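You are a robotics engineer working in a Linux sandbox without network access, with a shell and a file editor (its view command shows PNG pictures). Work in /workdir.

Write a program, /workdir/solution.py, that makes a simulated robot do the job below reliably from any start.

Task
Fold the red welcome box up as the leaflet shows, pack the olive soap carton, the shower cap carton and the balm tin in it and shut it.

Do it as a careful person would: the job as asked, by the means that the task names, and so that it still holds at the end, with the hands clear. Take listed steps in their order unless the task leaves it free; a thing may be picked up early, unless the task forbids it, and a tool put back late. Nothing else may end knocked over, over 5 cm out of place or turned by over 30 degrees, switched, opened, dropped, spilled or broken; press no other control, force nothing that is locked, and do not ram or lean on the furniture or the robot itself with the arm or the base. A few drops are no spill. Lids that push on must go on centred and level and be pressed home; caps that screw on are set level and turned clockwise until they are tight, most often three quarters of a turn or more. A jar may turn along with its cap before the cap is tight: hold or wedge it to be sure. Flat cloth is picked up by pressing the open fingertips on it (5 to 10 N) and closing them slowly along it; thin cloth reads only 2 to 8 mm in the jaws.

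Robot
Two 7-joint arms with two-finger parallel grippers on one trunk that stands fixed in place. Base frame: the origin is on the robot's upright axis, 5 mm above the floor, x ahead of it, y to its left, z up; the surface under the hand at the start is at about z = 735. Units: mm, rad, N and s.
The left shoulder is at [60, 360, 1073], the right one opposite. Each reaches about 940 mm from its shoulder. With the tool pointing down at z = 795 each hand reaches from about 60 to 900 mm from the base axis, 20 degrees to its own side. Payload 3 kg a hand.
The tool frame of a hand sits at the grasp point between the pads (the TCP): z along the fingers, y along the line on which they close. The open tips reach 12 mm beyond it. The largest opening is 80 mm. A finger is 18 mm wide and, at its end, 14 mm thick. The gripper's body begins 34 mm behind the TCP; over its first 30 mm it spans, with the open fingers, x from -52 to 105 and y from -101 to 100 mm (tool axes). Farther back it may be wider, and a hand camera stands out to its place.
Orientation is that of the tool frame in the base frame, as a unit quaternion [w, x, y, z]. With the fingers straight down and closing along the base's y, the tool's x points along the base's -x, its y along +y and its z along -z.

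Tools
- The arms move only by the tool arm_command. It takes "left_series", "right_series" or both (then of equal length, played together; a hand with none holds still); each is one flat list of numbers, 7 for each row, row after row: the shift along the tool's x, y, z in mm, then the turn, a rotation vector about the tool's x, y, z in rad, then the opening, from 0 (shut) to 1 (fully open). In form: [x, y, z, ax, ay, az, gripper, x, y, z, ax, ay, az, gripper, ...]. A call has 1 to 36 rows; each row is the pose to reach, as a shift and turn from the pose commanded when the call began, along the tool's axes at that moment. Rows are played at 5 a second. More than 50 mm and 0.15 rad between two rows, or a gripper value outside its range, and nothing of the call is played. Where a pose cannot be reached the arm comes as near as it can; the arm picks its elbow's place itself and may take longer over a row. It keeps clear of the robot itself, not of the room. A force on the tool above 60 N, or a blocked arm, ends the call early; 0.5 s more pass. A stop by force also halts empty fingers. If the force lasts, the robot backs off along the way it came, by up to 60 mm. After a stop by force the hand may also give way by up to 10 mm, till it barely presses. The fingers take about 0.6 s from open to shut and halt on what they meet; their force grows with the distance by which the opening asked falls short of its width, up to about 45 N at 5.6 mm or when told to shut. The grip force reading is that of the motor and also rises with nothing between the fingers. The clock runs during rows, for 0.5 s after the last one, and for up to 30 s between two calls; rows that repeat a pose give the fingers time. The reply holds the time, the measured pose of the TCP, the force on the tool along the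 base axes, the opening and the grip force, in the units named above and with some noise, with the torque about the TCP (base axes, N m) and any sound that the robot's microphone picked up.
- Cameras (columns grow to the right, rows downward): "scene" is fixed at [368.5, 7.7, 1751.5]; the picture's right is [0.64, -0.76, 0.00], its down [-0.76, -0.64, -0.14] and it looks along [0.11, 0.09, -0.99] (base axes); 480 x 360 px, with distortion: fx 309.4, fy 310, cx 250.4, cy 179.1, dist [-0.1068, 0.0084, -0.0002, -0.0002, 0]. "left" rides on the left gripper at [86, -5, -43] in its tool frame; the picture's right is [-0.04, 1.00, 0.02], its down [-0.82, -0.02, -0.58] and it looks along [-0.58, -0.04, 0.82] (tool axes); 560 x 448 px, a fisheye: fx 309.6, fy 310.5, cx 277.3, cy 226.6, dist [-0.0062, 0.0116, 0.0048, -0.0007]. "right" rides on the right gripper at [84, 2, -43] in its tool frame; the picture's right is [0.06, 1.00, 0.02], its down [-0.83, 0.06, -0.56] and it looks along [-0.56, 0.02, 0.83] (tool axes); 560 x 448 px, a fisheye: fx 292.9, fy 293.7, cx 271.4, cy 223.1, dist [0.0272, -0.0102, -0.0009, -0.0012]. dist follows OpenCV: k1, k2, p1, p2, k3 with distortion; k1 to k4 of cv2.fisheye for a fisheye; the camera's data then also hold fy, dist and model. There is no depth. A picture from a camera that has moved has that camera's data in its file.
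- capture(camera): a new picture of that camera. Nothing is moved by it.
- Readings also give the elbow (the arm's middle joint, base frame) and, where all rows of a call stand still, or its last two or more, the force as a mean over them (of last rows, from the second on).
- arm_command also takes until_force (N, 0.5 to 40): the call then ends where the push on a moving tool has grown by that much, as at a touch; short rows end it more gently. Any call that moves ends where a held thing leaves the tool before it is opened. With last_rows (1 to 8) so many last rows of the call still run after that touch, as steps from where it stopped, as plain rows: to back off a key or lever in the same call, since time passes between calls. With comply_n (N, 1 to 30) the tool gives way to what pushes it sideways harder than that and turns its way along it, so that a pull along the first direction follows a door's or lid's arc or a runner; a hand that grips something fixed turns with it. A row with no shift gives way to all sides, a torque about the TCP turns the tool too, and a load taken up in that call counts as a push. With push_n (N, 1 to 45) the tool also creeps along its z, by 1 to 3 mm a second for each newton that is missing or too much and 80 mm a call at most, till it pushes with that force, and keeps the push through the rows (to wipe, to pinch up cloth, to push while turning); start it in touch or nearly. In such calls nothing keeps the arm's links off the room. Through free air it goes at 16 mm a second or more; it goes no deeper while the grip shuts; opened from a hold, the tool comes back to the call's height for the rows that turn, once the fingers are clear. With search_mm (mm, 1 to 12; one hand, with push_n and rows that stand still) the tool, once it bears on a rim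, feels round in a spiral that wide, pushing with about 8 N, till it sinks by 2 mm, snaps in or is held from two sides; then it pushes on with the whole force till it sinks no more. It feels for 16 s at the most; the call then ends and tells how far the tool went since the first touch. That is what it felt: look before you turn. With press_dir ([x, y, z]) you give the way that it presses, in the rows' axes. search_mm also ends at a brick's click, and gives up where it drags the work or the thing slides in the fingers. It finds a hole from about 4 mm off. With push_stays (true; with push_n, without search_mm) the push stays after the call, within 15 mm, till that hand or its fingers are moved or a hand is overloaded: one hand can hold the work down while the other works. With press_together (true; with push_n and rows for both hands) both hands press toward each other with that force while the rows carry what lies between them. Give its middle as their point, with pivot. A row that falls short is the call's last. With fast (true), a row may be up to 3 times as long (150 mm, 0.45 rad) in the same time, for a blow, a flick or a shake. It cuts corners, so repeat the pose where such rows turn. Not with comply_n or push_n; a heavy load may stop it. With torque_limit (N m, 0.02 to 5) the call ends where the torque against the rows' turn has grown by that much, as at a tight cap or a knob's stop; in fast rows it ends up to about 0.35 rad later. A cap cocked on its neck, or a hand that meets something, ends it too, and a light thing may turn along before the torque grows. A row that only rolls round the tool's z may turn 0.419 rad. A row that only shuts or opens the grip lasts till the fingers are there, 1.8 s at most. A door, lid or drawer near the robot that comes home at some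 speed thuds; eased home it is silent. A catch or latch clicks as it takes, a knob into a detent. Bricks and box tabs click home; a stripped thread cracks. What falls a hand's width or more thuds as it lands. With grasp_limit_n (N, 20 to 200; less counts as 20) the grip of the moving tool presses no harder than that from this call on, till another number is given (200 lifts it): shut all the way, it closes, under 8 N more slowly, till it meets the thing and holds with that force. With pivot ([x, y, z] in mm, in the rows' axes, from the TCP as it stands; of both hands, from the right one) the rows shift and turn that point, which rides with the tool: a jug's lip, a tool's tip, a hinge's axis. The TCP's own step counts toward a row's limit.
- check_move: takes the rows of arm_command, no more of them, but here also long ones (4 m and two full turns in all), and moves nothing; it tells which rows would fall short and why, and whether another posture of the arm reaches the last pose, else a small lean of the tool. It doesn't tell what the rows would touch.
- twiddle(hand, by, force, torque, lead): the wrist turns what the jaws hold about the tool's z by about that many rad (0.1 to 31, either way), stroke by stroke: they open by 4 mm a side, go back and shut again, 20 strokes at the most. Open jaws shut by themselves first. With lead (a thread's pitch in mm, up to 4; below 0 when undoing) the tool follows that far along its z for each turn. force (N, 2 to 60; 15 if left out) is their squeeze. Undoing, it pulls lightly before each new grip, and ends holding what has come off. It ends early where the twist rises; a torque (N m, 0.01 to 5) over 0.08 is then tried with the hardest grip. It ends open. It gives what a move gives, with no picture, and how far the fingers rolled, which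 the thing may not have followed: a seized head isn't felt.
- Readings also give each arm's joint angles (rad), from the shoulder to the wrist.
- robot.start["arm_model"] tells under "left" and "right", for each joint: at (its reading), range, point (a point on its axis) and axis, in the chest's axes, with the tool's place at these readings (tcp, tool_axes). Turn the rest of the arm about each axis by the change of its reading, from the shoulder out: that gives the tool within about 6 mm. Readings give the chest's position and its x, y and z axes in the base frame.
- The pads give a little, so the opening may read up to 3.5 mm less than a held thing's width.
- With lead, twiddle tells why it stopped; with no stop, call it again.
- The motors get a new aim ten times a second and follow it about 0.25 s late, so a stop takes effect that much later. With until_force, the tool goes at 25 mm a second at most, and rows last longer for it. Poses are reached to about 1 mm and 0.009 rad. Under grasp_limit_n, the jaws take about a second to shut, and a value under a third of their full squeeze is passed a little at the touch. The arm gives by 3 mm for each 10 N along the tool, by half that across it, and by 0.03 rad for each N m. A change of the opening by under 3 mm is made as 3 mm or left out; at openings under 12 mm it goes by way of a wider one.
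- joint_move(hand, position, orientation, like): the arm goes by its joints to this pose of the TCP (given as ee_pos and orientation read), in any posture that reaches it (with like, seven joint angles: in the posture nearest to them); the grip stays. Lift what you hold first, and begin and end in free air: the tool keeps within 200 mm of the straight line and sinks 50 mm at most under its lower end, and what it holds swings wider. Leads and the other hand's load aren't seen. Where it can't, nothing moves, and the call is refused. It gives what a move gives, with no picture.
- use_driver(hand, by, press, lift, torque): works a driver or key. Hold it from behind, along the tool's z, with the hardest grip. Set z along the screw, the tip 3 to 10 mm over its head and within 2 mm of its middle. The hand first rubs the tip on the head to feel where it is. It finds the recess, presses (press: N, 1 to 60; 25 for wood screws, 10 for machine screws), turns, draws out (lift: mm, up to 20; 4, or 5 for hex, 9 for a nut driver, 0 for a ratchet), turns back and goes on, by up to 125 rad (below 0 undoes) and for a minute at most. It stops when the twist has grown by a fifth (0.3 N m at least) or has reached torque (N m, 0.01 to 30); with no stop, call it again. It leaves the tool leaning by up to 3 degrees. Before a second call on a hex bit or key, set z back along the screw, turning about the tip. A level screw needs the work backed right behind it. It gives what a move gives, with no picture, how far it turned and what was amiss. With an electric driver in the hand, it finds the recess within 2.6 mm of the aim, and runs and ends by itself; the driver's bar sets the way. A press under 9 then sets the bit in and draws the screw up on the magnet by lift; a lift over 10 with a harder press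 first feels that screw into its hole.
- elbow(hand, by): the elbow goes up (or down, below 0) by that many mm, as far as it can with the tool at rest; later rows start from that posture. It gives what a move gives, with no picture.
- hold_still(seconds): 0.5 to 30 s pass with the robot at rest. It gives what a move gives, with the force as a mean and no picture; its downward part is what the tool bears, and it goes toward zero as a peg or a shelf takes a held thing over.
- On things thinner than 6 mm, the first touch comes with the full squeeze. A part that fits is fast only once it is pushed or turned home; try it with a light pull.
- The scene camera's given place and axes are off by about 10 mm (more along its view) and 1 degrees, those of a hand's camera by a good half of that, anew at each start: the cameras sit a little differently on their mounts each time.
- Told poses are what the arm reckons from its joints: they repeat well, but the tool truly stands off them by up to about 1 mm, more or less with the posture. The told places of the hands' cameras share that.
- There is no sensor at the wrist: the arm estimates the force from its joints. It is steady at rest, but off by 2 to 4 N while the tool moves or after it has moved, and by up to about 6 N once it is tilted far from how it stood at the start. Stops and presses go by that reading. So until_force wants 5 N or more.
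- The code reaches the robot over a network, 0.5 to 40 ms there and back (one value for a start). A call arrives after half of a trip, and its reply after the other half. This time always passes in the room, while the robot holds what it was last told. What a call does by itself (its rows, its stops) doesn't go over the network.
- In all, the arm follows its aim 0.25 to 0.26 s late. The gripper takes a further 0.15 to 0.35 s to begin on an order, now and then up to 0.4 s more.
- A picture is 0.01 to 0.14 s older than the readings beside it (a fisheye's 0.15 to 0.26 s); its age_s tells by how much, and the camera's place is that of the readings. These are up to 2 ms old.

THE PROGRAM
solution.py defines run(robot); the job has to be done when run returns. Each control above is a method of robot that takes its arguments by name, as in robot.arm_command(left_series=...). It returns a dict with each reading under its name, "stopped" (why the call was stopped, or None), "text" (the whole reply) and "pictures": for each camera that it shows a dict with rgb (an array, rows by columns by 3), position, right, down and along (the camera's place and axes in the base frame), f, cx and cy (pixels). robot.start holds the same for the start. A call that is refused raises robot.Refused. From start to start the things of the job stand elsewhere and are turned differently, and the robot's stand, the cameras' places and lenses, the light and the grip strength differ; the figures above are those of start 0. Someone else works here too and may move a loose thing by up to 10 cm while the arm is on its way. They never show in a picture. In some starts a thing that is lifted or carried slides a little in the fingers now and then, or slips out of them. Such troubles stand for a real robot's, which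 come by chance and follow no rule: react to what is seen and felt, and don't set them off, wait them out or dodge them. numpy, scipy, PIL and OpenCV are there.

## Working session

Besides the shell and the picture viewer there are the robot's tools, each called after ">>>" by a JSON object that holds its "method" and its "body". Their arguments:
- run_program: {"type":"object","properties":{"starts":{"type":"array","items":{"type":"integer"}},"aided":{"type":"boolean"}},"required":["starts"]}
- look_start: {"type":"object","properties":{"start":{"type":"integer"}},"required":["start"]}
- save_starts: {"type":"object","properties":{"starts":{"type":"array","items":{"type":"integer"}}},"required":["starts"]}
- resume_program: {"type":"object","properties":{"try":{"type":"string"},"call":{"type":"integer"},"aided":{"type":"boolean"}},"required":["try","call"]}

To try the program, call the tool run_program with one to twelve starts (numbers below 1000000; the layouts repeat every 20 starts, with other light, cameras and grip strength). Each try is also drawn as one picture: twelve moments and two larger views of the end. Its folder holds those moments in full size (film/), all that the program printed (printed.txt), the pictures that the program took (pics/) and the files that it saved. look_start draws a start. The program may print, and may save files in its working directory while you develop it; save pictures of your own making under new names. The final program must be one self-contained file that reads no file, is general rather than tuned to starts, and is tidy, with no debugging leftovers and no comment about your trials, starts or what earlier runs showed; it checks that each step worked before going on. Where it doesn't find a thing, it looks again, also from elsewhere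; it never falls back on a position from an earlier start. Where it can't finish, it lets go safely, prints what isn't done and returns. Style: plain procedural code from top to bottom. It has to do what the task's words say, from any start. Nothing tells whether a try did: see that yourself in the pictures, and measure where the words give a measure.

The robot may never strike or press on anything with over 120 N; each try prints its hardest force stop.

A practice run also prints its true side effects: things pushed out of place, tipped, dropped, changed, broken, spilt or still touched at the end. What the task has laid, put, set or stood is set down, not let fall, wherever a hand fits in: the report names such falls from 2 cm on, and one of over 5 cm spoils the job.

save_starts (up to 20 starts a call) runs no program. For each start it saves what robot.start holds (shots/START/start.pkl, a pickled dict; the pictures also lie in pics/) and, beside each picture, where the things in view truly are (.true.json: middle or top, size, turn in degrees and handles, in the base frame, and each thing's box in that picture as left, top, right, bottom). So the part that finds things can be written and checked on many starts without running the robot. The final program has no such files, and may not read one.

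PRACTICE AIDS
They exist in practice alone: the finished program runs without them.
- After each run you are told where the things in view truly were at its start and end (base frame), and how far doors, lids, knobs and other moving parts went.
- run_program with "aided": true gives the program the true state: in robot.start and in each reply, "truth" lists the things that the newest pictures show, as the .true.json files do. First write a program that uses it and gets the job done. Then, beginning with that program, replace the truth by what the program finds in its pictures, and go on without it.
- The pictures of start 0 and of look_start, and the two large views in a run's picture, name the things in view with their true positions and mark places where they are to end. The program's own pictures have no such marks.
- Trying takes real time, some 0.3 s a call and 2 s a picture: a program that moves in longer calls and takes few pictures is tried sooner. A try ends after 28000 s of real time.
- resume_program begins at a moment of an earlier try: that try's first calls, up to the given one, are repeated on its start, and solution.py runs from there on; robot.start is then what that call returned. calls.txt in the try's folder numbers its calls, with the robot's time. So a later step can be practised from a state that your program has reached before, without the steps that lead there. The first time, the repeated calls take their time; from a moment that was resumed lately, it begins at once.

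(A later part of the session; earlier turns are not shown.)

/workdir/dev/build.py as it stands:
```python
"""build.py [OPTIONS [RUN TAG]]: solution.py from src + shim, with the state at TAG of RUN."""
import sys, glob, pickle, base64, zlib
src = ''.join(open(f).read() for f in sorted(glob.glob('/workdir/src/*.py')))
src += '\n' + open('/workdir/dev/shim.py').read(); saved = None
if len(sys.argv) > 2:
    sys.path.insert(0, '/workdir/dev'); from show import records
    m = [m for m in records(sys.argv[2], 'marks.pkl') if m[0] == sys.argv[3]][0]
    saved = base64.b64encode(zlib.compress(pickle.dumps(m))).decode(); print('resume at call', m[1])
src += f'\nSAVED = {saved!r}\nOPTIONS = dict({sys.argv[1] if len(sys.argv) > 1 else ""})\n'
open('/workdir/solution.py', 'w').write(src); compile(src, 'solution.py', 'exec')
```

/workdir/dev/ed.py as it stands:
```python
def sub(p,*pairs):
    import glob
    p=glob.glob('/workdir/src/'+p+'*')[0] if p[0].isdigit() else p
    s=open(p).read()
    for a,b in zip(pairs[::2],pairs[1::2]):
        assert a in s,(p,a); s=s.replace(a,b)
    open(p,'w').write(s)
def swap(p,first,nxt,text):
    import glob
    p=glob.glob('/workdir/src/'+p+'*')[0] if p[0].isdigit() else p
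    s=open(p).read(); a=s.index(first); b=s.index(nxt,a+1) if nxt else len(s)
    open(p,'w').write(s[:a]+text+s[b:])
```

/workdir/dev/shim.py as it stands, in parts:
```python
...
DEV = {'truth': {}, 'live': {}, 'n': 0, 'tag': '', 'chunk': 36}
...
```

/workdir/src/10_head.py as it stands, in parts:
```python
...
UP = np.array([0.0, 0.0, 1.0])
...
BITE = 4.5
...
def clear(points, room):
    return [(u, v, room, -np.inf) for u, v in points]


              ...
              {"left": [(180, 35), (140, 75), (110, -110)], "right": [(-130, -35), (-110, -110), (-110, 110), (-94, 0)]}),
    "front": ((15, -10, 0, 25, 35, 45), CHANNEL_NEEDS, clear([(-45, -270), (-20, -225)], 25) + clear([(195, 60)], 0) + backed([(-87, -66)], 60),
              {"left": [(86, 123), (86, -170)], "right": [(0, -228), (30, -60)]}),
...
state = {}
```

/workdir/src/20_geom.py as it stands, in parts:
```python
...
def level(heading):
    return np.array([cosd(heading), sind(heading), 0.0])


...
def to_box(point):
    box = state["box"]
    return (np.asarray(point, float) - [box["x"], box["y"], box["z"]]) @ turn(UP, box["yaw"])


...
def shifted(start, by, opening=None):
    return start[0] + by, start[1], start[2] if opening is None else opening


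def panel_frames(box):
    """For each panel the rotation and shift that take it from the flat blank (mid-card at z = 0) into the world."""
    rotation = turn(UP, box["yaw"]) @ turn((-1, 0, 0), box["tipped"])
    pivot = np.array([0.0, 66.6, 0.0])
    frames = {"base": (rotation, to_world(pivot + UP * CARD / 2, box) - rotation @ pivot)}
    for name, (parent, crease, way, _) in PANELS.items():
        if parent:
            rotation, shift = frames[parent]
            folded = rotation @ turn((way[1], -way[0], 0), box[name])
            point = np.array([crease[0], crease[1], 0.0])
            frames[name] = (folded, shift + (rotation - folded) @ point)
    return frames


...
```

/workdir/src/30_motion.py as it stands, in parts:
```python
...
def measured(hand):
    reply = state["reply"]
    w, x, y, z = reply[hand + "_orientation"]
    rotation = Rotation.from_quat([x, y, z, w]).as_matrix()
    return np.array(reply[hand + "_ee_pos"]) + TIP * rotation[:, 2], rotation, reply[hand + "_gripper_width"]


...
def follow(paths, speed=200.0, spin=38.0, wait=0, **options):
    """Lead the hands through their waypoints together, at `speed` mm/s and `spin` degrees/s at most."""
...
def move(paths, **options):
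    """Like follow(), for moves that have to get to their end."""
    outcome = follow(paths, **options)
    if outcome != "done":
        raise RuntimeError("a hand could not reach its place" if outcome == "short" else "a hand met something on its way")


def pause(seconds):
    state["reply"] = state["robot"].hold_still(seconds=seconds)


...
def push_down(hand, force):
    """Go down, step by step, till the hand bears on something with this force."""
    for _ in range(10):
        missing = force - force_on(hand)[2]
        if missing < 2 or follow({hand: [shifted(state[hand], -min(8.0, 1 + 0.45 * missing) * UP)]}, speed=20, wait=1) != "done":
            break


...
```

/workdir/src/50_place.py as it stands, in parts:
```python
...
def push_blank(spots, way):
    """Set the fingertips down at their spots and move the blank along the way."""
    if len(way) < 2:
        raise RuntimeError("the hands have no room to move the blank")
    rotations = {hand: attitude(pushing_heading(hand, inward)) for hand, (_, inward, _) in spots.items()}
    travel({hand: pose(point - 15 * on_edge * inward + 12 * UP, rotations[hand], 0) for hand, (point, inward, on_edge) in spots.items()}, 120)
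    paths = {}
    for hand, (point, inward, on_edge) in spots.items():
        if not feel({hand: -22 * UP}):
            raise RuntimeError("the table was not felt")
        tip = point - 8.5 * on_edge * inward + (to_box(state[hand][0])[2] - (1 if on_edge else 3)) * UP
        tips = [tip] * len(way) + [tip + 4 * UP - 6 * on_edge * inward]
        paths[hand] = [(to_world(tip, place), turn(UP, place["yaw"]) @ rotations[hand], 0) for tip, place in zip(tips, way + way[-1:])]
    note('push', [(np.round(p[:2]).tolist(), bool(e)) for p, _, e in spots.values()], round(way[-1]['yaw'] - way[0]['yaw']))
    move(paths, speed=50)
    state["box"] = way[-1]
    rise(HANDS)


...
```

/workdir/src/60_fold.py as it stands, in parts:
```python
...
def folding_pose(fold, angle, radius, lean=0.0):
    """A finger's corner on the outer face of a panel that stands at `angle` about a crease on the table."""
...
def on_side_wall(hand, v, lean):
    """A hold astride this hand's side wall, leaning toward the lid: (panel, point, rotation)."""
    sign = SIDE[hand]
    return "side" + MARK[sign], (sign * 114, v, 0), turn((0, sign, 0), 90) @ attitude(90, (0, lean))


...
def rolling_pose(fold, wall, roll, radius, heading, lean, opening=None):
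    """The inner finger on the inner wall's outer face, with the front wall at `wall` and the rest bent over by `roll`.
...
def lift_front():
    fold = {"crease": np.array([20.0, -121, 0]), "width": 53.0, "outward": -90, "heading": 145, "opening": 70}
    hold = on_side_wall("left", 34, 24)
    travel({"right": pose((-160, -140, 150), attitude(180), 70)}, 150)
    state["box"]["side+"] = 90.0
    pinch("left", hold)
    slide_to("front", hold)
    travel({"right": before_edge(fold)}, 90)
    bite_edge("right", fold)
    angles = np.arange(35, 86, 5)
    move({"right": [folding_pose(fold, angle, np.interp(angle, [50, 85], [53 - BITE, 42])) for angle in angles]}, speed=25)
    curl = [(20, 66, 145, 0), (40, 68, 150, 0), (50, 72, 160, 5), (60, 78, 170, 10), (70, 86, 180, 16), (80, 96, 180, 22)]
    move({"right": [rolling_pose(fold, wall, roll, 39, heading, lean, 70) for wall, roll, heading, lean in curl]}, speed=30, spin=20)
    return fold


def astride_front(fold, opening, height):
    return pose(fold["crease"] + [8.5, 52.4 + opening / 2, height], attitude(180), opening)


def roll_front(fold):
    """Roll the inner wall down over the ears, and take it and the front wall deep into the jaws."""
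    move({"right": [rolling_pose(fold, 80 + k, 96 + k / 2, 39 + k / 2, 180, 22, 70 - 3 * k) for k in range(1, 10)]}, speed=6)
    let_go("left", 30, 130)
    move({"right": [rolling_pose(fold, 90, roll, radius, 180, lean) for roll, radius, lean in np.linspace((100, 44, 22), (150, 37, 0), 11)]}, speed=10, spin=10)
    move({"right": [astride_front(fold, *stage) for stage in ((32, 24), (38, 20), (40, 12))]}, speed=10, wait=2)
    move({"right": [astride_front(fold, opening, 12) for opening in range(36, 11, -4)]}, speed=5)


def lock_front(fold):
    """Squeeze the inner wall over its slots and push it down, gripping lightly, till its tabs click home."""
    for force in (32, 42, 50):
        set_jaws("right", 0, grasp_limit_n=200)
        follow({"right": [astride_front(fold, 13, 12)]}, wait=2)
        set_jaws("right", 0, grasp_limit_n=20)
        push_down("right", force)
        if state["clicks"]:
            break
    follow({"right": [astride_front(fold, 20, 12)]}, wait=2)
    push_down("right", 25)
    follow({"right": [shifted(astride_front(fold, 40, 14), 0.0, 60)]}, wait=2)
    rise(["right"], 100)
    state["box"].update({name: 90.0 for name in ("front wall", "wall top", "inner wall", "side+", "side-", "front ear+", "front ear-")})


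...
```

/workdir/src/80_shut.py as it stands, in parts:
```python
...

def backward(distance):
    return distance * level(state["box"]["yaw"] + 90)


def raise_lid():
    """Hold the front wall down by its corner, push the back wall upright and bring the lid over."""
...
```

```bash
cd /workdir && python3 - <<'E'
import sys; sys.path.insert(0,'dev')
from ed import *
swap('60','    angles = np.arange(35, 86, 5)','def astride_front','''    angles = np.arange(35, 86, 5)
    move({"right": [folding_pose(fold, angle, np.interp(angle, [35, 50, 85], [53 - BITE, 50, 42])) for angle in angles]}, speed=25)
    curl = [(20, 66, 39, 145), (40, 68, 39, 150), (50, 70, 39, 160), (60, 72, 39, 170), (75, 75, 40, 180), (88, 78, 41, 180)]
    move({"right": [rolling_pose(fold, wall, roll, radius, heading, 0, 70) for wall, roll, radius, heading in curl]}, speed=30, spin=20)
    return fold


def crease_top(fold):
    """With the inner finger staying on the inner wall, press the outer one on the bend, so that the wall's top folds as well."""
    move({"right": [rolling_pose(fold, 90, 78, radius, 180, 0, opening) for radius, opening in np.linspace((40, 66), (44, 26), 11)]}, speed=6)
    move({"right": [rolling_pose(fold, 90, 84, 47, 180, 0, 26)]}, speed=8)
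    for force in (12, 24, 36):
        push_down("right", force)
        move({"right": [shifted(state["right"], backward(2))]}, speed=5)
    pause(3)
    move({"right": [rolling_pose(fold, 90, 78, 44, 180, 0, opening) for opening in range(26, 63, 4)]}, speed=8)


''')
sub('60','''    move({"right": [rolling_pose(fold, 80 + k, 96 + k / 2, 39 + k / 2, 180, 22, 70 - 3 * k) for k in range(1, 10)]}, speed=6)
''','''    move({"right": [rolling_pose(fold, 90, 100, 44, 180, 22, opening) for opening in np.linspace(62, 43, 6)]}, speed=8, spin=12)
''','''    roll_front(fold)
    lock''','''    crease_top(fold)
    roll_front(fold)
    lock''','''        follow({"right": [astride_front(fold, 13, 12)]}, wait=2)
''','''        follow({"right": [astride_front(fold, 13, 12)]}, wait=2)
        push_down("right", 10)
''')
s=open('src/80_shut.py').read(); t='''def backward(distance):
    return distance * level(state["box"]["yaw"] + 90)


'''
sub('80',t,''); sub('20','def panel_frames(box):',t+'def panel_frames(box):')
sub('10','clear([(-45, -270), (-20, -225)], 25)','clear([(-24, -262), (24, -194)], 34)')
sub('50','''(to_box(state[hand][0])[2] - (1 if on_edge else 3)) * UP''','''(to_box(measured(hand)[0])[2] + (1.0 if on_edge else -2.5)) * UP''','move(paths, speed=50)','move(paths, speed=20)')
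E
python3 dev/build.py "until='fold_front'" 040_start23 fold_front
```

```text
resume at call 103
```

>>> {"method": "resume_program", "body": {"try": "040_start23", "call": 103, "aided": true}}

```text
start 23: the program ran to its end; ended at 252 s after 14 calls; force stops 0; side effects: welcome box inner is still touched; welcome box right side is still touched; picture: runs/041_start23/film.png
truly, at the start (base frame, mm): red welcome box middle [461.0, 357.0, 734.0], turned 8.0 degrees; olive soap carton middle [429.0, -38.0, 748.0], turned 5.0 degrees; red welcome box inside top [461.0, 359.0, 736.0], turned 8.0 degrees; shower cap carton middle [400.0, -103.0, 746.0], turned 88.0 degrees; balm tin middle [392.0, -197.0, 746.0], turned -33.0 degrees; fire extinguisher middle [663.0, -349.0, 899.0], turned -178.0 degrees; red welcome box right side middle [572.0, 372.0, 734.0], turned to -0.0 degrees (shut 90.0, open 0.0); red welcome box right front ear middle [585.0, 281.0, 734.0], turned to -0.0 degrees (shut 90.0, open 0.0); box leaflet middle [743.0, 155.0, 866.0], turned -97.0 degrees; red welcome box right back ear middle [560.0, 463.0, 734.0], turned to 0.0 degrees (shut 90.0, open 0.0); red welcome box front wall middle [474.0, 266.0, 734.0], turned to -0.0 degrees (shut 90.0, open 0.0); red welcome box wall top middle [478.0, 237.0, 734.0], turned to -0.0 degrees (shut 90.0, open 0.0); red welcome box inner wall middle [481.0, 209.0, 734.0], turned to -0.0 degrees (shut 90.0, open 0.0); red welcome box back wall middle [449.0, 449.0, 734.0], turned to -0.0 degrees (shut 90.0, open 0.0); red welcome box right lid wing middle [537.0, 551.0, 734.0], turned to 0.0 degrees (shut 90.0, open 0.0); toiletries tray middle [412.0, -105.0, 739.0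], turned 163.0 degrees
truly, at the end (base frame, mm): red welcome box middle [406.0, 250.0, 735.0], turned -10.0 degrees; olive soap carton middle [429.0, -38.0, 748.0], turned 5.0 degrees; red welcome box inside top [406.0, 252.0, 736.0], turned -10.0 degrees; shower cap carton middle [400.0, -103.0, 746.0], turned 88.0 degrees; red welcome box inner wall middle [399.0, 214.0, 793.0], turned to 13.3 degrees (shut 90.0, open 0.0); red welcome box wall top middle [394.0, 186.0, 787.0], turned to 66.7 degrees (shut 90.0, open 0.0); red welcome box right back ear middle [474.0, 304.0, 760.0], turned to 87.1 degrees (shut 90.0, open 0.0); red welcome box right side middle [491.0, 235.0, 760.0], turned to 89.7 degrees (shut 90.0, open 0.0); red welcome box right front ear middle [451.0, 178.0, 760.0], turned to 89.5 degrees (shut 90.0, open 0.0); red welcome box front wall middle [394.0, 184.0, 760.0], turned to 88.4 degrees (shut 90.0, open 0.0); red welcome box left front ear middle [336.0, 203.0, 763.0], turned to 99.2 degrees (shut 90.0, open 0.0); red welcome box back wall middle [422.0, 341.0, 735.0], turned to -0.2 degrees (shut 90.0, open 0.0); red welcome box left side middle [318.0, 266.0, 760.0], turned to 83.6 degrees (shut 90.0, open 0.0); red welcome box right lid wing middle [537.0, 412.0, 735.0], turned to 0.6 degrees (shut 90.0, open 0.0); red welcome box left back ear middle [357.0, 325.0, 763.0], turned to 86.6 degrees (shut 90.0, open 0.0); red welcome box lid middle [438.0, 427.0, 734.0], turned to 0.1 degrees (shut 90.0, open 0.0)
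truly, parts that move: red welcome box right side turns from 90 (shut) to 0 (open) degrees: -0 at the start, -0 to 135.1 on the way, 89.7 at the end; red welcome box right front ear turns from 90 (shut) to 0 (open) degrees: -0 at the start, -1.6 to 151 on the way, 89.5 at the end; red welcome box right back ear turns from 90 (shut) to 0 (open) degrees: 0 at the start, -1.6 to 153.8 on the way, 87.1 at the end; red welcome box front wall turns from 90 (shut) to 0 (open) degrees: -0 at the start, -0 to 90.6 on the way, 88.4 at the end; red welcome box wall top turns from 90 (shut) to 0 (open) degrees: -0 at the start, -0 to 72 on the way, 66.7 at the end; red welcome box inner wall turns from 90 (shut) to 0 (open) degrees: -0 at the start, -0 to 16.1 on the way, 13.3 at the end; red welcome box back wall turns from 90 (shut) to 0 (open) degrees: -0 at the start, -0.8 to 0.1 on the way, -0.2 at the end; red welcome box right lid wing turns from 90 (shut) to 0 (open) degrees: 0 at the start, 0 to 0.6 on the way, 0.6 at the end
Not yet done: fold and lock the front wall - a hand could not reach its place
```

```bash
cd /workdir; python3 dev/show.py 041 112-170 | cut -c1-150
```

```text
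== fold_front
112 t236 R(-0.1,-226.6,1.0)F(0,0,1)w70.0 box(1,-2,0,0) S+90 S-81 FE+86 FE-86 BE+87 BE-87 STOP 
113 t237 l(88.1,37.3,30.1)F(0,7,0)w2.7 R(-0.3,-215.7,1.1)F(-2,-11,3)w68.0 box(1,1,0,0)
114 t240 l(88.6,38.7,30.2)F(1,9,0) R(-0.8,-209.5,23.5)F(-3,-11,1) box(2,3,0,0) FW5 WT9 IW8
115 t243 R(-0.1,-167.6,44.7)F(0,-4,2)w69.7 box(1,0,0,0) FW1 WT72 IW16
116 t248 R(28.6,-68.8,67.9)F(0,-3,2)w69.4 box(0,-1,0,0) S-83 FE+90 FE-103 FW91 WT63 IW13
117 t252 R(27.8,-54.7,66.9)F(1,1,3)w42.5 box(0,-2,0,0) FE-99 FW88 WT67 | right hand SHORT: row 15 (row 15: the arm would meet the other arm; short by 
```

```bash
cd /workdir && python3 - <<'E'
import sys; sys.path.insert(0,'dev')
from ed import *
swap('60','    angles = np.arange(35, 86, 5)','def astride_front','''    angles = np.arange(35, 81, 5)
    move({"right": [folding_pose(fold, angle, np.interp(angle, [35, 50, 85], [53 - BITE, DEV.get('r', 51), 42])) for angle in angles]}, speed=25)
    curl = [(20, 64, 39, 145, 0), (40, 66, 39, 150, 0), (50, 68, 39, 160, 3), (60, 70, 39, 170, 6), (75, 70, 40, 180, 10), (88, 70, 41, 180, 13)]
    move({"right": [rolling_pose(fold, *stage, 70) for stage in curl]}, speed=30, spin=20)
    return fold


def crease_top(fold):
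    """With the inner finger staying on the inner wall, press the outer one on the bend, so that the wall's top folds as well."""
    move({"right": [rolling_pose(fold, 90, 68, radius, 180, 13, opening) for radius, opening in np.linspace((40, 66), (44, 26), 11)]}, speed=6)
    move({"right": [rolling_pose(fold, 90, 74, 46, 180, 13, 26)]}, speed=8)
    for force in (12, 24, 36):
        push_down("right", force)
        move({"right": [shifted(state["right"], backward(2))]}, speed=5)
    pause(3)
    move({"right": [rolling_pose(fold, 90, 74, 44, 180, 13, opening) for opening in range(26, 63, 4)]}, speed=8)


''')
sub('60','on_side_wall("left", 34, 24)','on_side_wall("left", 34, 28)')
E
python3 dev/build.py "until='fold_front',r=47.5" 040_start23 fold_front
```

```text
resume at call 103
```

>>> {"method": "resume_program", "body": {"try": "040_start23", "call": 103, "aided": true}}

```text
start 23: the program ran to its end; ended at 330 s after 63 calls; force stops 0; side effects: none; picture: runs/042_start23/film.png
truly, at the start (base frame, mm): red welcome box middle [461.0, 357.0, 734.0], turned 8.0 degrees; olive soap carton middle [429.0, -38.0, 748.0], turned 5.0 degrees; red welcome box inside top [461.0, 359.0, 736.0], turned 8.0 degrees; shower cap carton middle [400.0, -103.0, 746.0], turned 88.0 degrees; balm tin middle [392.0, -197.0, 746.0], turned -33.0 degrees; fire extinguisher middle [663.0, -349.0, 899.0], turned -178.0 degrees; red welcome box right side middle [572.0, 372.0, 734.0], turned to -0.0 degrees (shut 90.0, open 0.0); red welcome box right front ear middle [585.0, 281.0, 734.0], turned to -0.0 degrees (shut 90.0, open 0.0); box leaflet middle [743.0, 155.0, 866.0], turned -97.0 degrees; red welcome box right back ear middle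 [560.0, 463.0, 734.0], turned to 0.0 degrees (shut 90.0, open 0.0); red welcome box front wall middle [474.0, 266.0, 734.0], turned to -0.0 degrees (shut 90.0, open 0.0); red welcome box wall top middle [478.0, 237.0, 734.0], turned to -0.0 degrees (shut 90.0, open 0.0); red welcome box inner wall middle [481.0, 209.0, 734.0], turned to -0.0 degrees (shut 90.0, open 0.0); red welcome box back wall middle [449.0, 449.0, 734.0], turned to -0.0 degrees (shut 90.0, open 0.0); red welcome box right lid wing middle [537.0, 551.0, 734.0], turned to 0.0 degrees (shut 90.0, open 0.0); toiletries tray middle [412.0, -105.0, 739.0], turned 163.0 degrees
truly, at the end (base frame, mm): red welcome box middle [426.0, 306.0, 734.0], turned -9.0 degrees; olive soap carton middle [429.0, -38.0, 748.0], turned 5.0 degrees; red welcome box inside top [426.0, 308.0, 736.0], turned -9.0 degrees; shower cap carton middle [400.0, -103.0, 746.0], turned 88.0 degrees; balm tin middle [392.0, -197.0, 746.0], turned -33.0 degrees; red welcome box right back ear middle [499.0, 360.0, 765.0], turned to 86.9 degrees (shut 90.0, open 0.0); red welcome box right side middle [516.0, 291.0, 760.0], turned to 79.5 degrees (shut 90.0, open 0.0); red welcome box left front ear middle [355.0, 252.0, 764.0], turned to 85.9 degrees (shut 90.0, open 0.0); red welcome box inner wall middle [407.0, 188.0, 777.0], turned to -24.1 degrees (shut 90.0, open 0.0); red welcome box back wall middle [441.0, 397.0, 734.0], turned to -0.2 degrees (shut 90.0, open 0.0); red welcome box wall top middle [407.0, 192.0, 749.0], turned to 90.3 degrees (shut 90.0, open 0.0); red welcome box left back ear middle [375.0, 380.0, 764.0], turned to 86.4 degrees (shut 90.0, open 0.0); red welcome box right lid wing middle [555.0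, 470.0, 735.0], turned to 0.6 degrees (shut 90.0, open 0.0); red welcome box left side middle [337.0, 321.0, 760.0], turned to 80.6 degrees (shut 90.0, open 0.0); red welcome box front wall middle [411.0, 216.0, 740.0], turned to 12.8 degrees (shut 90.0, open 0.0); red welcome box lid middle [455.0, 483.0, 734.0], turned to 0.1 degrees (shut 90.0, open 0.0)
truly, parts that move: red welcome box right side turns from 90 (shut) to 0 (open) degrees: -0 at the start, -0 to 90.7 on the way, 79.5 at the end; red welcome box right front ear turns from 90 (shut) to 0 (open) degrees: -0 at the start, -0 to 146.6 on the way, 68.6 at the end; red welcome box right back ear turns from 90 (shut) to 0 (open) degrees: 0 at the start, 0 to 87.2 on the way, 86.9 at the end; red welcome box front wall turns from 90 (shut) to 0 (open) degrees: -0 at the start, -0 to 91.5 on the way, 12.8 at the end; red welcome box wall top turns from 90 (shut) to 0 (open) degrees: -0 at the start, -0 to 168.8 on the way, 90.3 at the end; red welcome box inner wall turns from 90 (shut) to 0 (open) degrees: -0 at the start, -64.3 to 63.5 on the way, -24.1 at the end; red welcome box back wall turns from 90 (shut) to 0 (open) degrees: -0 at the start, -0.8 to 0.1 on the way, -0.2 at the end; red welcome box right lid wing turns from 90 (shut) to 0 (open) degrees: 0 at the start, 0 to 0.6 on the way, 0.6 at the end
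Not yet done: fold and lock the front wall
```

```bash
cd /workdir; python3 dev/show.py 042 114-170 | cut -c1-150
```

```text
== fold_front
114 t241 l(87.8,38.8,30.0)F(1,9,1)w3.1 R(-0.9,-209.4,24.4)F(-2,-11,0)w68.0 box(1,3,0,0) S+90 S-81 FE+86 FE-86 BE+87 BE-87 FW5 WT9 IW8
115 t243 R(-0.2,-172.7,44.9)F(0,-4,3)w69.4 box(1,1,0,0) FW0 WT23 IW64
116 t249 R(28.1,-70.1,63.4)F(2,-2,2)w69.7 box(0,-1,0,0) FE+90 FE-92 FW90 WT20 IW53
117 t254 R(28.2,-44.5,68.8)F(-1,-3,2)w25.5
118 t255 R(28.4,-40.3,66.7)F(-2,-4,6) FE+92 WT21 IW56
119 t256 R(28.3,-40.0,66.4)F(-3,-5,12) FE+94 WT22
120 t257 R(28.2,-38.7,66.0)F(-3,-7,12)w26.9 FE+107 FE-95 WT24 IW54
121 t258 R(28.3,-37.4,64.2)F(-4,-6,19)w26.5 FE+110 WT34 IW51
122 t259 R(28.0,-36.9,63.5)F(-5,-8,24)w26.9 FE+112 FE-96 WT37
123 t260 R(28.2,-36.2,63.5)F(-5,-11,23) FE+113 WT39 IW49
124 t261 R(28.3,-35.7,63.1)F(-7,-12,34) FE+115 FE-97 FW92 WT43 IW44
125 t262 R(28.3,-35.0,62.4)F(-7,-15,34)w27.5 S-82 WT46 IW44
126 t265 r(28.7,-34.0,61.7)F(-6,-13,33)w27.2 S-83 FE+114 FE-99 WT54 IW37
127 t272 R(28.3,-59.0,62.7)F(-1,-1,5)w61.9 box(0,-2,0,0) S-81 FE+87 FE-86 FW50 WT49 IW50
128 t278 l(88.6,41.4,30.6)F(5,18,-1) R(30.2,-51.9,56.2)F(-4,-25,31)w45.6 box(2,7,-1,0) S-89 FE+147 FE-138 FW51 WT117 IW-4
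129 t279 L(86.7,33.9,29.0)F(-2,-1,2)w29.9 box(-1,35,0,0) S+81 S-81 FE+86 FE-86 FW21 WT101 IW23
130 t281 L(86.5,94.8,144.2)F(0,-1,0) WT99 IW24
131 t286 R(27.8,-52.9,28.1)F(0,0,1)w25.2 box(-2,48,3,0) S+80 FE+67 WT74 IW22
132 t288 R(27.7,-45.7,13.6)F(0,0,2)w41.1 box(1,51,3,0) FE+69 FW9 WT89 IW28
133 t292 R(28.2,-60.5,12.9)F(0,0,1)w12.6 box(3,54,3,0) FW1 WT80 IW26
134 t293 R(28.1,-60.5,13.4)F(0,1,1)w7.8 box(5,54,2,0)
135 t295 R(27.6,-59.7,13.5)F(1,0,1)w12.9
136 t296 R(27.8,-58.5,12.3)F(0,0,9) WT81
137 t298 R(28.5,-58.4,12.8)F(-1,-1,8)w7.5 box(8,56,0,0) IW25
138 t299 R(28.4,-58.1,12.7)F(-4,-8,26) WT82 IW23
139 t300 R(28.5,-57.9,12.7)F(-4,-9,33)w7.1 box(8,57,0,0) WT84 IW22
140 t301 R(28.3,-57.8,12.8)F(-4,-9,33)
141 t302 R(28.5,-59.7,13.5)F(0,0,1)w13.3 WT79 IW24
142 t303 R(28.5,-58.2,13.0)F(1,1,7) IW26
143 t304 R(28.6,-57.2,12.5)F(0,1,11) IW27
144 t306 R(28.8,-58.3,12.8)F(0,-3,15)w7.1 box(9,57,0,0) IW26
145 t307 R(28.9,-58.0,12.8)F(-3,-9,29) WT81 IW24
146 t308 R(28.8,-55.9,12.8)F(-6,-11,42) WT98 IW7
147 t309 R(28.8,-55.9,12.8)F(-6,-11,42)
148 t310 R(28.1,-59.6,13.3)F(0,0,1)w13.3 WT80 IW23
149 t311 R(28.5,-58.1,12.9)F(-1,1,8) IW25
150 t312 R(28.6,-57.5,12.8)F(0,2,11) WT79 IW27
151 t314 R(28.9,-57.9,12.9)F(-1,1,12)w7.1 IW25
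152 t315 R(28.9,-57.7,12.8)F(-3,-7,28)
153 t316 R(28.8,-55.6,12.6)F(-4,-10,43) WT98 IW8
154 t317 R(28.8,-51.8,11.1)F(-3,-1,45) WT134 IW-29
155 t318 R(29.1,-50.0,7.6)F(-2,5,43) WT169 IW-64
156 t319 R(29.1,-49.9,7.5)F(-4,0,51)
157 t320 R(27.5,-56.0,13.4)F(1,-1,1)w20.1 box(9,56,0,0) WT124 IW-24
158 t322 R(28.1,-53.1,11.3)F(0,1,13) box(9,56,1,0) WT126
159 t323 R(28.2,-50.5,10.1)F(-1,4,21) WT134 IW-28
160 t324 R(28.2,-49.3,9.2)F(-1,5,24) box(10,56,1,0) WT140 IW-33
161 t325 R(27.9,-46.3,15.7)F(0,-1,2)w60.2 box(10,57,1,0) FW7 WT125 IW-23
162 t326 R(28.2,-46.2,115.0)F(0,0,-1) FW13 WT90 IW-24
163 t329 L(86.1,142.7,170.8)F(2,-1,0)w79.9 R(-106.0,-86.6,170.2)F(2,-1,0)w79.9
164 t330
```

```bash
cd /workdir && wc -l src/*.py && cat src/10_head.py src/20_geom.py src/30_motion.py
```

```text
  105 src/10_head.py
   83 src/20_geom.py
  165 src/30_motion.py
  264 src/40_see.py
  175 src/50_place.py
  304 src/60_fold.py
  170 src/70_pack.py
   73 src/80_shut.py
   44 src/90_run.py
 1383 total
"""Fold the red welcome box as its leaflet shows, pack the three toiletries in it and shut it.

Lengths are in mm, angles in degrees and forces in N.  The box frame has its origin on the table
under the middle of the base; u runs toward the box's right side, v toward the lid and z up.
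A hand's pose is (middle of the fingertips, rotation matrix, opening).
"""
import re

import cv2
import numpy as np
from scipy import ndimage
from scipy.optimize import least_squares
from scipy.spatial.transform import Rotation

HANDS = ("left", "right")
SIDE = {"left": 1, "right": -1}
SHOULDER = {"left": np.array([60.0, 360.0]), "right": np.array([60.0, -360.0])}
MID_HEADING = {"left": 110.0, "right": 260.0}
ELBOW_TUCKED_IN = [1.1, -0.1, -0.6, 2.3, 0.0, 0.9, 0.5]
DOWN = np.diag([1.0, -1.0, -1.0])
UP = np.array([0.0, 0.0, 1.0])
TIP = 12.0
CARD = 3.0
FLOOR = 3.5
GRIP_HEIGHT = 8.0
BITE = 4.5
CELL = 4.0
MAP_X = np.arange(100.0, 1050.0, CELL)
MAP_Y = np.arange(-500.0, 800.0, CELL)


def mirrored(outline):
    return [(-u, v) for u, v in outline[::-1]]


def symmetric(half):
    return half + mirrored(half)


def around(outline):
    """Points all along an outline, so close together that no other thing fits between them."""
    sides = zip(np.array(outline, float), np.roll(outline, -1, axis=0))
    return [point for start, end in sides for point in np.linspace(start, end, int(np.linalg.norm(end - start) / 40) + 1, endpoint=False)]


def clear(points, room):
    return [(u, v, room, -np.inf) for u, v in points]


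def backed(points, depth):
    return [(u, v, -np.inf, depth) for u, v in points]


SIDE_WALL = [(86.5, -63.1), (137.7, -63.1), (137.7, 63.1), (86.5, 63.1)]
FRONT_EAR = [(89.5, -123.1), (126.2, -123.1), (136.2, -103.1), (136.2, -63.1), (89.5, -63.1)]
BACK_EAR = [(89.5, 63.1), (136.2, 63.1), (136.2, 101.1), (126.2, 121.1), (89.5, 121.1)]
WING = [(82.3, 125.0), (96.3, 132.5), (106.3, 141.5), (116.3, 155.5), (126.3, 174.5), (126.3, 220.5), (82.3, 235.5)]

# name: (parent, a point of the crease, the way from the crease into the panel, outline in the flat blank)
PANELS = {
    "base": (None, (0, 0), (0, 0), symmetric([(86.5, -66.6), (86.5, 66.6)])),
    "side+": ("base", (86.5, 0), (1, 0), SIDE_WALL),
    "side-": ("base", (-86.5, 0), (-1, 0), mirrored(SIDE_WALL)),
    "front ear+": ("side+", (0, -63.1), (0, -1), FRONT_EAR),
    "front ear-": ("side-", (0, -63.1), (0, -1), mirrored(FRONT_EAR)),
    "back ear+": ("side+", (0, 63.1), (0, 1), BACK_EAR),
    "back ear-": ("side-", (0, 63.1), (0, 1), mirrored(BACK_EAR)),
    "front wall": ("base", (0, -66.6), (0, -1), symmetric([(87.5, -117.6), (87.5, -66.6)])),
    "wall top": ("front wall", (0, -117.6), (0, -1), symmetric([(87.5, -124.4), (87.5, -117.6)])),
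    "inner wall": ("wall top", (0, -124.4), (0, -1), symmetric([(81.0, -174.0), (83.7, -124.4)])),
    "back wall": ("base", (0, 66.6), (0, 1), symmetric([(87.5, 66.6), (87.5, 117.5)])),
    "lid": ("back wall", (0, 117.5), (0, 1), symmetric([(83.8, 117.5), (83.8, 240.6)])),
    "wing+": ("lid", (82.3, 0), (1, 0), WING),
    "wing-": ("lid", (-82.3, 0), (-1, 0), mirrored(WING)),
    "flap": ("lid", (0, 240.6), (0, 1), symmetric([(78.0, 240.6), (66.0, 285.5)])),
}
MARK = {1: "+", -1: "-"}

LID_RIM = [(88, 117), (126, 175), (126, 220), (66, 286)]
FLAT_NEEDS = clear(around(symmetric([(86, -176), (136, -123), (136, 121)] + LID_RIM[2:])), 28) + backed([(0, 55)], 55)
CHANNEL_NEEDS = clear(around(symmetric([(88, -176)] + LID_RIM)), 22) + backed([(0, 55)], 55)
TRAY_NEEDS = clear(around(symmetric([(88, -70)] + LID_RIM)), 22) + backed([(0, 55)], 55)
TIPPED_NEEDS = clear(around(symmetric([(88, -45)] + LID_RIM[:3] + [(78, 260)])), 22) + backed([(0, 120)], 55)

# job: (the box's turns, the best first; the room and table that the box needs; what the hands need; where the wrists get to)
STATIONS = {
    "walls": ((65, 55, 75, 85), FLAT_NEEDS, clear([(-215, -65), (215, 65), (-175, 0)], 15) + clear([(276, -31), (242, 117), (220, -90)], -15) + backed(symmetric([(60, 25)]), 25),
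              {"left": [(180, 35), (140, 75), (110, -110)], "right": [(-130, -35), (-110, -110), (-110, 110), (-94, 0)]}),
    "front": ((15, -10, 0, 25, 35, 45), CHANNEL_NEEDS, clear([(-24, -262), (24, -194)], 34) + clear([(195, 60)], 0) + backed([(-87, -66)], 60),
              {"left": [(86, 123), (86, -170)], "right": [(0, -228), (30, -60)]}),
    "back": ((5, -10, 15, 25, 35), TRAY_NEEDS, clear([(195, -60), (195, 150)], 0) + backed([(-40, 66), (0, 180)], 50),
             {"left": [(86, -170), (86, 280), (0, 400), (0, 136)], "right": [(-150, 80)]}),
    "wings": ((70, 60, 80, 50, 40), TIPPED_NEEDS, clear([(-204, 132), (204, 262), (-165, 197)], 15) + clear([(265, 166), (231, 314)], -15) + backed(symmetric([(46, 230)]), 25),
              {"left": [(170, 230), (110, 230), (0, 245)], "right": [(-170, 165), (-100, 165)]}),
    "lid": ((10, -10, 0, 20, 30, 40), TRAY_NEEDS, clear([(-86, -180), (130, 0)], 5) + backed([(0, 0), (0, 150)], 60) + backed([(-87, -66)], 10),
            {"left": [(-28, 400), (-28, 50), (0, 350)], "right": [(55, 0), (-86, -220)]}),
}

# name: (usual size, hue as an angle in the plane of tints, its place along u in the box)
ITEMS = {"olive soap carton": ((62, 42, 20), 243, -3), "shower cap carton": ((60, 40, 18), 125, -52), "balm tin": ((44, 44, 18), 305, 49)}
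WHITE_AGAINST_TABLE = np.array([0.25, 0.0])

state = {}


# ---------------------------------------------------------------- geometry

def sind(angle):
    return np.sin(np.radians(angle))


def cosd(angle):
    return np.cos(np.radians(angle))


def wrap(angle, middle=0.0):
    return (angle - middle + 180.0) % 360.0 - 180.0 + middle


def bearing(way):
    return np.degrees(np.arctan2(way[1], way[0]))


def level(heading):
    return np.array([cosd(heading), sind(heading), 0.0])


def turn(axis, angle):
    return cv2.Rodrigues(np.asarray(axis, float) * np.radians(angle))[0]


def attitude(heading, lean=(0.0, 0.0)):
    """A hand that points down, its camera toward `heading`, its wrist leaning by `lean` along the two level axes."""
    return turn((-lean[1], lean[0], 0.0), 1.0) @ turn(UP, heading) @ DOWN


def heading_and_lean(hand, rotation):
    """The inverse of attitude(), with the heading in the range that this hand's wrist can turn through."""
    wrist = -rotation[:, 2]
    sideways = np.hypot(wrist[0], wrist[1])
    lean = wrist[:2] / max(sideways, 1e-9) * np.degrees(np.arctan2(sideways, wrist[2]))
    upright = turn((lean[1], -lean[0], 0.0), 1.0) @ rotation
    return np.array([wrap(bearing(upright[:, 0]), MID_HEADING[hand]), lean[0], lean[1]])


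def to_world(point, box=None):
    box = box or state["box"]
    return np.asarray(point, float) @ turn(UP, box["yaw"]).T + [box["x"], box["y"], box["z"]]


def to_box(point):
    box = state["box"]
    return (np.asarray(point, float) - [box["x"], box["y"], box["z"]]) @ turn(UP, box["yaw"])


def pose(point, rotation, opening, spot=(0.0, 0.0, 0.0)):
    """The hand's pose that puts `spot` of the fingers (tool axes) on `point`; point and rotation in the box frame."""
    return to_world(np.asarray(point, float) - rotation @ np.asarray(spot, float)), turn(UP, state["box"]["yaw"]) @ rotation, opening


def shifted(start, by, opening=None):
    return start[0] + by, start[1], start[2] if opening is None else opening


def backward(distance):
    return distance * level(state["box"]["yaw"] + 90)


def panel_frames(box):
    """For each panel the rotation and shift that take it from the flat blank (mid-card at z = 0) into the world."""
    rotation = turn(UP, box["yaw"]) @ turn((-1, 0, 0), box["tipped"])
    pivot = np.array([0.0, 66.6, 0.0])
    frames = {"base": (rotation, to_world(pivot + UP * CARD / 2, box) - rotation @ pivot)}
    for name, (parent, crease, way, _) in PANELS.items():
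        if parent:
            rotation, shift = frames[parent]
            folded = rotation @ turn((way[1], -way[0], 0), box[name])
            point = np.array([crease[0], crease[1], 0.0])
            frames[name] = (folded, shift + (rotation - folded) @ point)
    return frames


def panel_point(name, u, v, above=0.0):
    """Where a point of the flat blank is now, in the box frame."""
    rotation, shift = panel_frames(state["box"])[name]
    return to_box(rotation @ np.array([u, v, above]) + shift)


# ---------------------------------------------------------------- moving

def measured(hand):
    reply = state["reply"]
    w, x, y, z = reply[hand + "_orientation"]
    rotation = Rotation.from_quat([x, y, z, w]).as_matrix()
    return np.array(reply[hand + "_ee_pos"]) + TIP * rotation[:, 2], rotation, reply[hand + "_gripper_width"]


def force_on(hand):
    return np.array(state["reply"][hand + "_contact_force"])


def send(rows, **options):
    """Play poses (per hand, equally many) as rows.  Tells how it ended: "done", "stopped" or "short".

    Card that folds away between the jaws ends a call as a lost thing would, so the rows go on after such a stop.
    """
    first = 0
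    while first < len(next(iter(rows.values()))):
        series = {}
        for hand, poses in rows.items():
            tip, axes, _ = state[hand]
            numbers = []
            for point, rotation, opening in poses[first:first + 36]:
                numbers += list(axes.T @ (point - TIP * rotation[:, 2] - tip + TIP * axes[:, 2]))
                numbers += list(Rotation.from_matrix(axes.T @ rotation).as_rotvec())
                numbers.append(np.clip(opening / 80.0, 0.0, 1.0))
            series[hand + "_series"] = [float(number) for number in numbers]
        reply = state["reply"] = state["robot"].arm_command(**series, **options)
        state["clicks"] += reply["text"].count("click")
        short = [hand for hand in rows if hand + " hand out of reach" in reply["text"]]
        for hand, poses in rows.items():
            begin, end = state[hand], poses[first:first + 36][-1]
            if hand in short or "now the measured one" in reply["text"]:
                state[hand] = measured(hand)[:2] + (end[2],)
            elif reply["stopped"]:
                state[hand] = nearest_on_path([begin] + poses[first:first + 36], measured(hand)[0])
            else:
                state[hand] = end
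        if "left the tool" in (reply["stopped"] or ""):
            first += int(re.search(r"row (\d+)", reply["stopped"]).group(1))
        elif reply["stopped"] or short:
            return "stopped" if reply["stopped"] else "short"
        else:
            first += 36
    return "done"


def nearest_on_path(poses, point):
    feet = []
    for begin, end in zip(poses, poses[1:]):
        way = end[0] - begin[0]
        feet.append((begin[0] + way * np.clip((point - begin[0]) @ way / max(way @ way, 1e-9), 0, 1), end[1], end[2]))
    return min(feet, key=lambda foot: np.linalg.norm(foot[0] - point))


def follow(paths, speed=200.0, spin=38.0, wait=0, **options):
    """Lead the hands through their waypoints together, at `speed` mm/s and `spin` degrees/s at most."""
    rows = {hand: [] for hand in paths}
    last = {hand: state[hand] for hand in paths}
    for index in range(max(len(path) for path in paths.values())):
        goal = {hand: path[min(index, len(path) - 1)] for hand, path in paths.items()}
        begin = {hand: heading_and_lean(hand, last[hand][1]) for hand in paths}
        change = {hand: heading_and_lean(hand, goal[hand][1]) - begin[hand] for hand in paths}
        seconds = max(max(np.linalg.norm(goal[hand][0] - last[hand][0]) / speed, np.linalg.norm(change[hand]) / spin) for hand in paths)
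        steps = max(1, int(np.ceil(5 * seconds - 0.05)))
        for hand in paths:
            for part in np.arange(1, steps + 1) / steps:
                angles = begin[hand] + part * change[hand]
                rows[hand].append((last[hand][0] + part * (goal[hand][0] - last[hand][0]), attitude(angles[0], angles[1:]), goal[hand][2]))
        last = goal
    return send({hand: poses + poses[-1:] * wait for hand, poses in rows.items()}, **options)


def move(paths, **options):
    """Like follow(), for moves that have to get to their end."""
    outcome = follow(paths, **options)
    if outcome != "done":
        raise RuntimeError("a hand could not reach its place" if outcome == "short" else "a hand met something on its way")


def pause(seconds):
    state["reply"] = state["robot"].hold_still(seconds=seconds)


def set_jaws(hand, opening, **options):
    follow({hand: [shifted(state[hand], 0.0, opening)]}, wait=2, **options)
    return measured(hand)[2]


def settle(hands):
    """For hands at rest in free air: bring the pose that is kept for them into line with their readings."""
    for hand in hands:
        error = measured(hand)[0] - state[hand][0]
        state[hand] = shifted(state[hand], error * (1.0 if np.linalg.norm(error) > 2.5 else 0.3))


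def rise(hands, height=70.0):
    move({hand: [shifted(state[hand], (height - 5) * UP), shifted(state[hand], height * UP)] for hand in hands}, speed=150, wait=1)
    settle(hands)


def travel(goals, height):
    """Go up to `height` above the table, across, and down to the goals, the last bit slowly and by feel."""
    across, down = {}, {}
    for hand, goal in goals.items():
        top = max(state["box"]["z"] + height, goal[0][2])
        across[hand] = [shifted(state[hand], UP * max(0.0, top - state[hand][0][2])), shifted(goal, UP * (top - goal[0][2]))]
        if top > goal[0][2]:
            across[hand].append(shifted(goal, UP * min(20.0, top - goal[0][2])))
            down[hand] = [goal]
    move(across, wait=1)
    settle(goals)
    if down:
        move(down, speed=25, until_force=15)


def feel(ways, force=6.0, speed=10.0):
    """Move hands along their ways until one of them touches.  Tells whether it did."""
    return follow({hand: [shifted(state[hand], way)] for hand, way in ways.items()}, speed=speed, until_force=force) == "stopped"


def push_down(hand, force):
    """Go down, step by step, till the hand bears on something with this force."""
    for _ in range(10):
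        missing = force - force_on(hand)[2]
        if missing < 2 or follow({hand: [shifted(state[hand], -min(8.0, 1 + 0.45 * missing) * UP)]}, speed=20, wait=1) != "done":
            break


def set_posture(hand, like):
    """With the hand staying where it is, bring the arm into the posture nearest to these joint angles."""
    tip, rotation, _ = state[hand]
    try:
        state["reply"] = state["robot"].joint_move(hand=hand, position=(tip - TIP * rotation[:, 2]).tolist(), like=like,
                                                   orientation=np.roll(Rotation.from_matrix(rotation).as_quat(), 1).tolist())
        state[hand] = measured(hand)
    except state["robot"].Refused:
        print("The", hand, "arm keeps its posture.")


def untwist(hands):
    """Bring arms whose joints have wandered toward their ends back into their usual posture."""
    for hand in hands:
        angles = state["reply"][hand + "_joint angles"]
        usual = [0.3 - 0.3 * SIDE[hand], 0.1, 0.0, angles[3], 0.0, angles[5], angles[6]]
        if np.abs(np.subtract(angles, usual))[[0, 2, 4]].max() > 0.9:
            set_posture(hand, usual)


def park(hands):
    """Take hands up to their own sides."""
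    travel({hand: (np.array([470.0, 100 + 260 * SIDE[hand], state["box"]["z"] + 270]), attitude(180), 80) for hand in hands}, 270)
    untwist(hands)


def hold_down(hand, force, by=np.zeros(3)):
    """Press on what the fingertips touch, shifting them by `by`, and keep pressing."""
    for _ in range(2):
        down = [float(number) for number in state[hand][1].T @ -UP]
        follow({hand: [shifted(state[hand], by)]}, speed=10.0, wait=5, push_n=force, push_stays=True, press_dir=down)
        by = 0.17 * force_on(hand) * [1, 1, 0]
```

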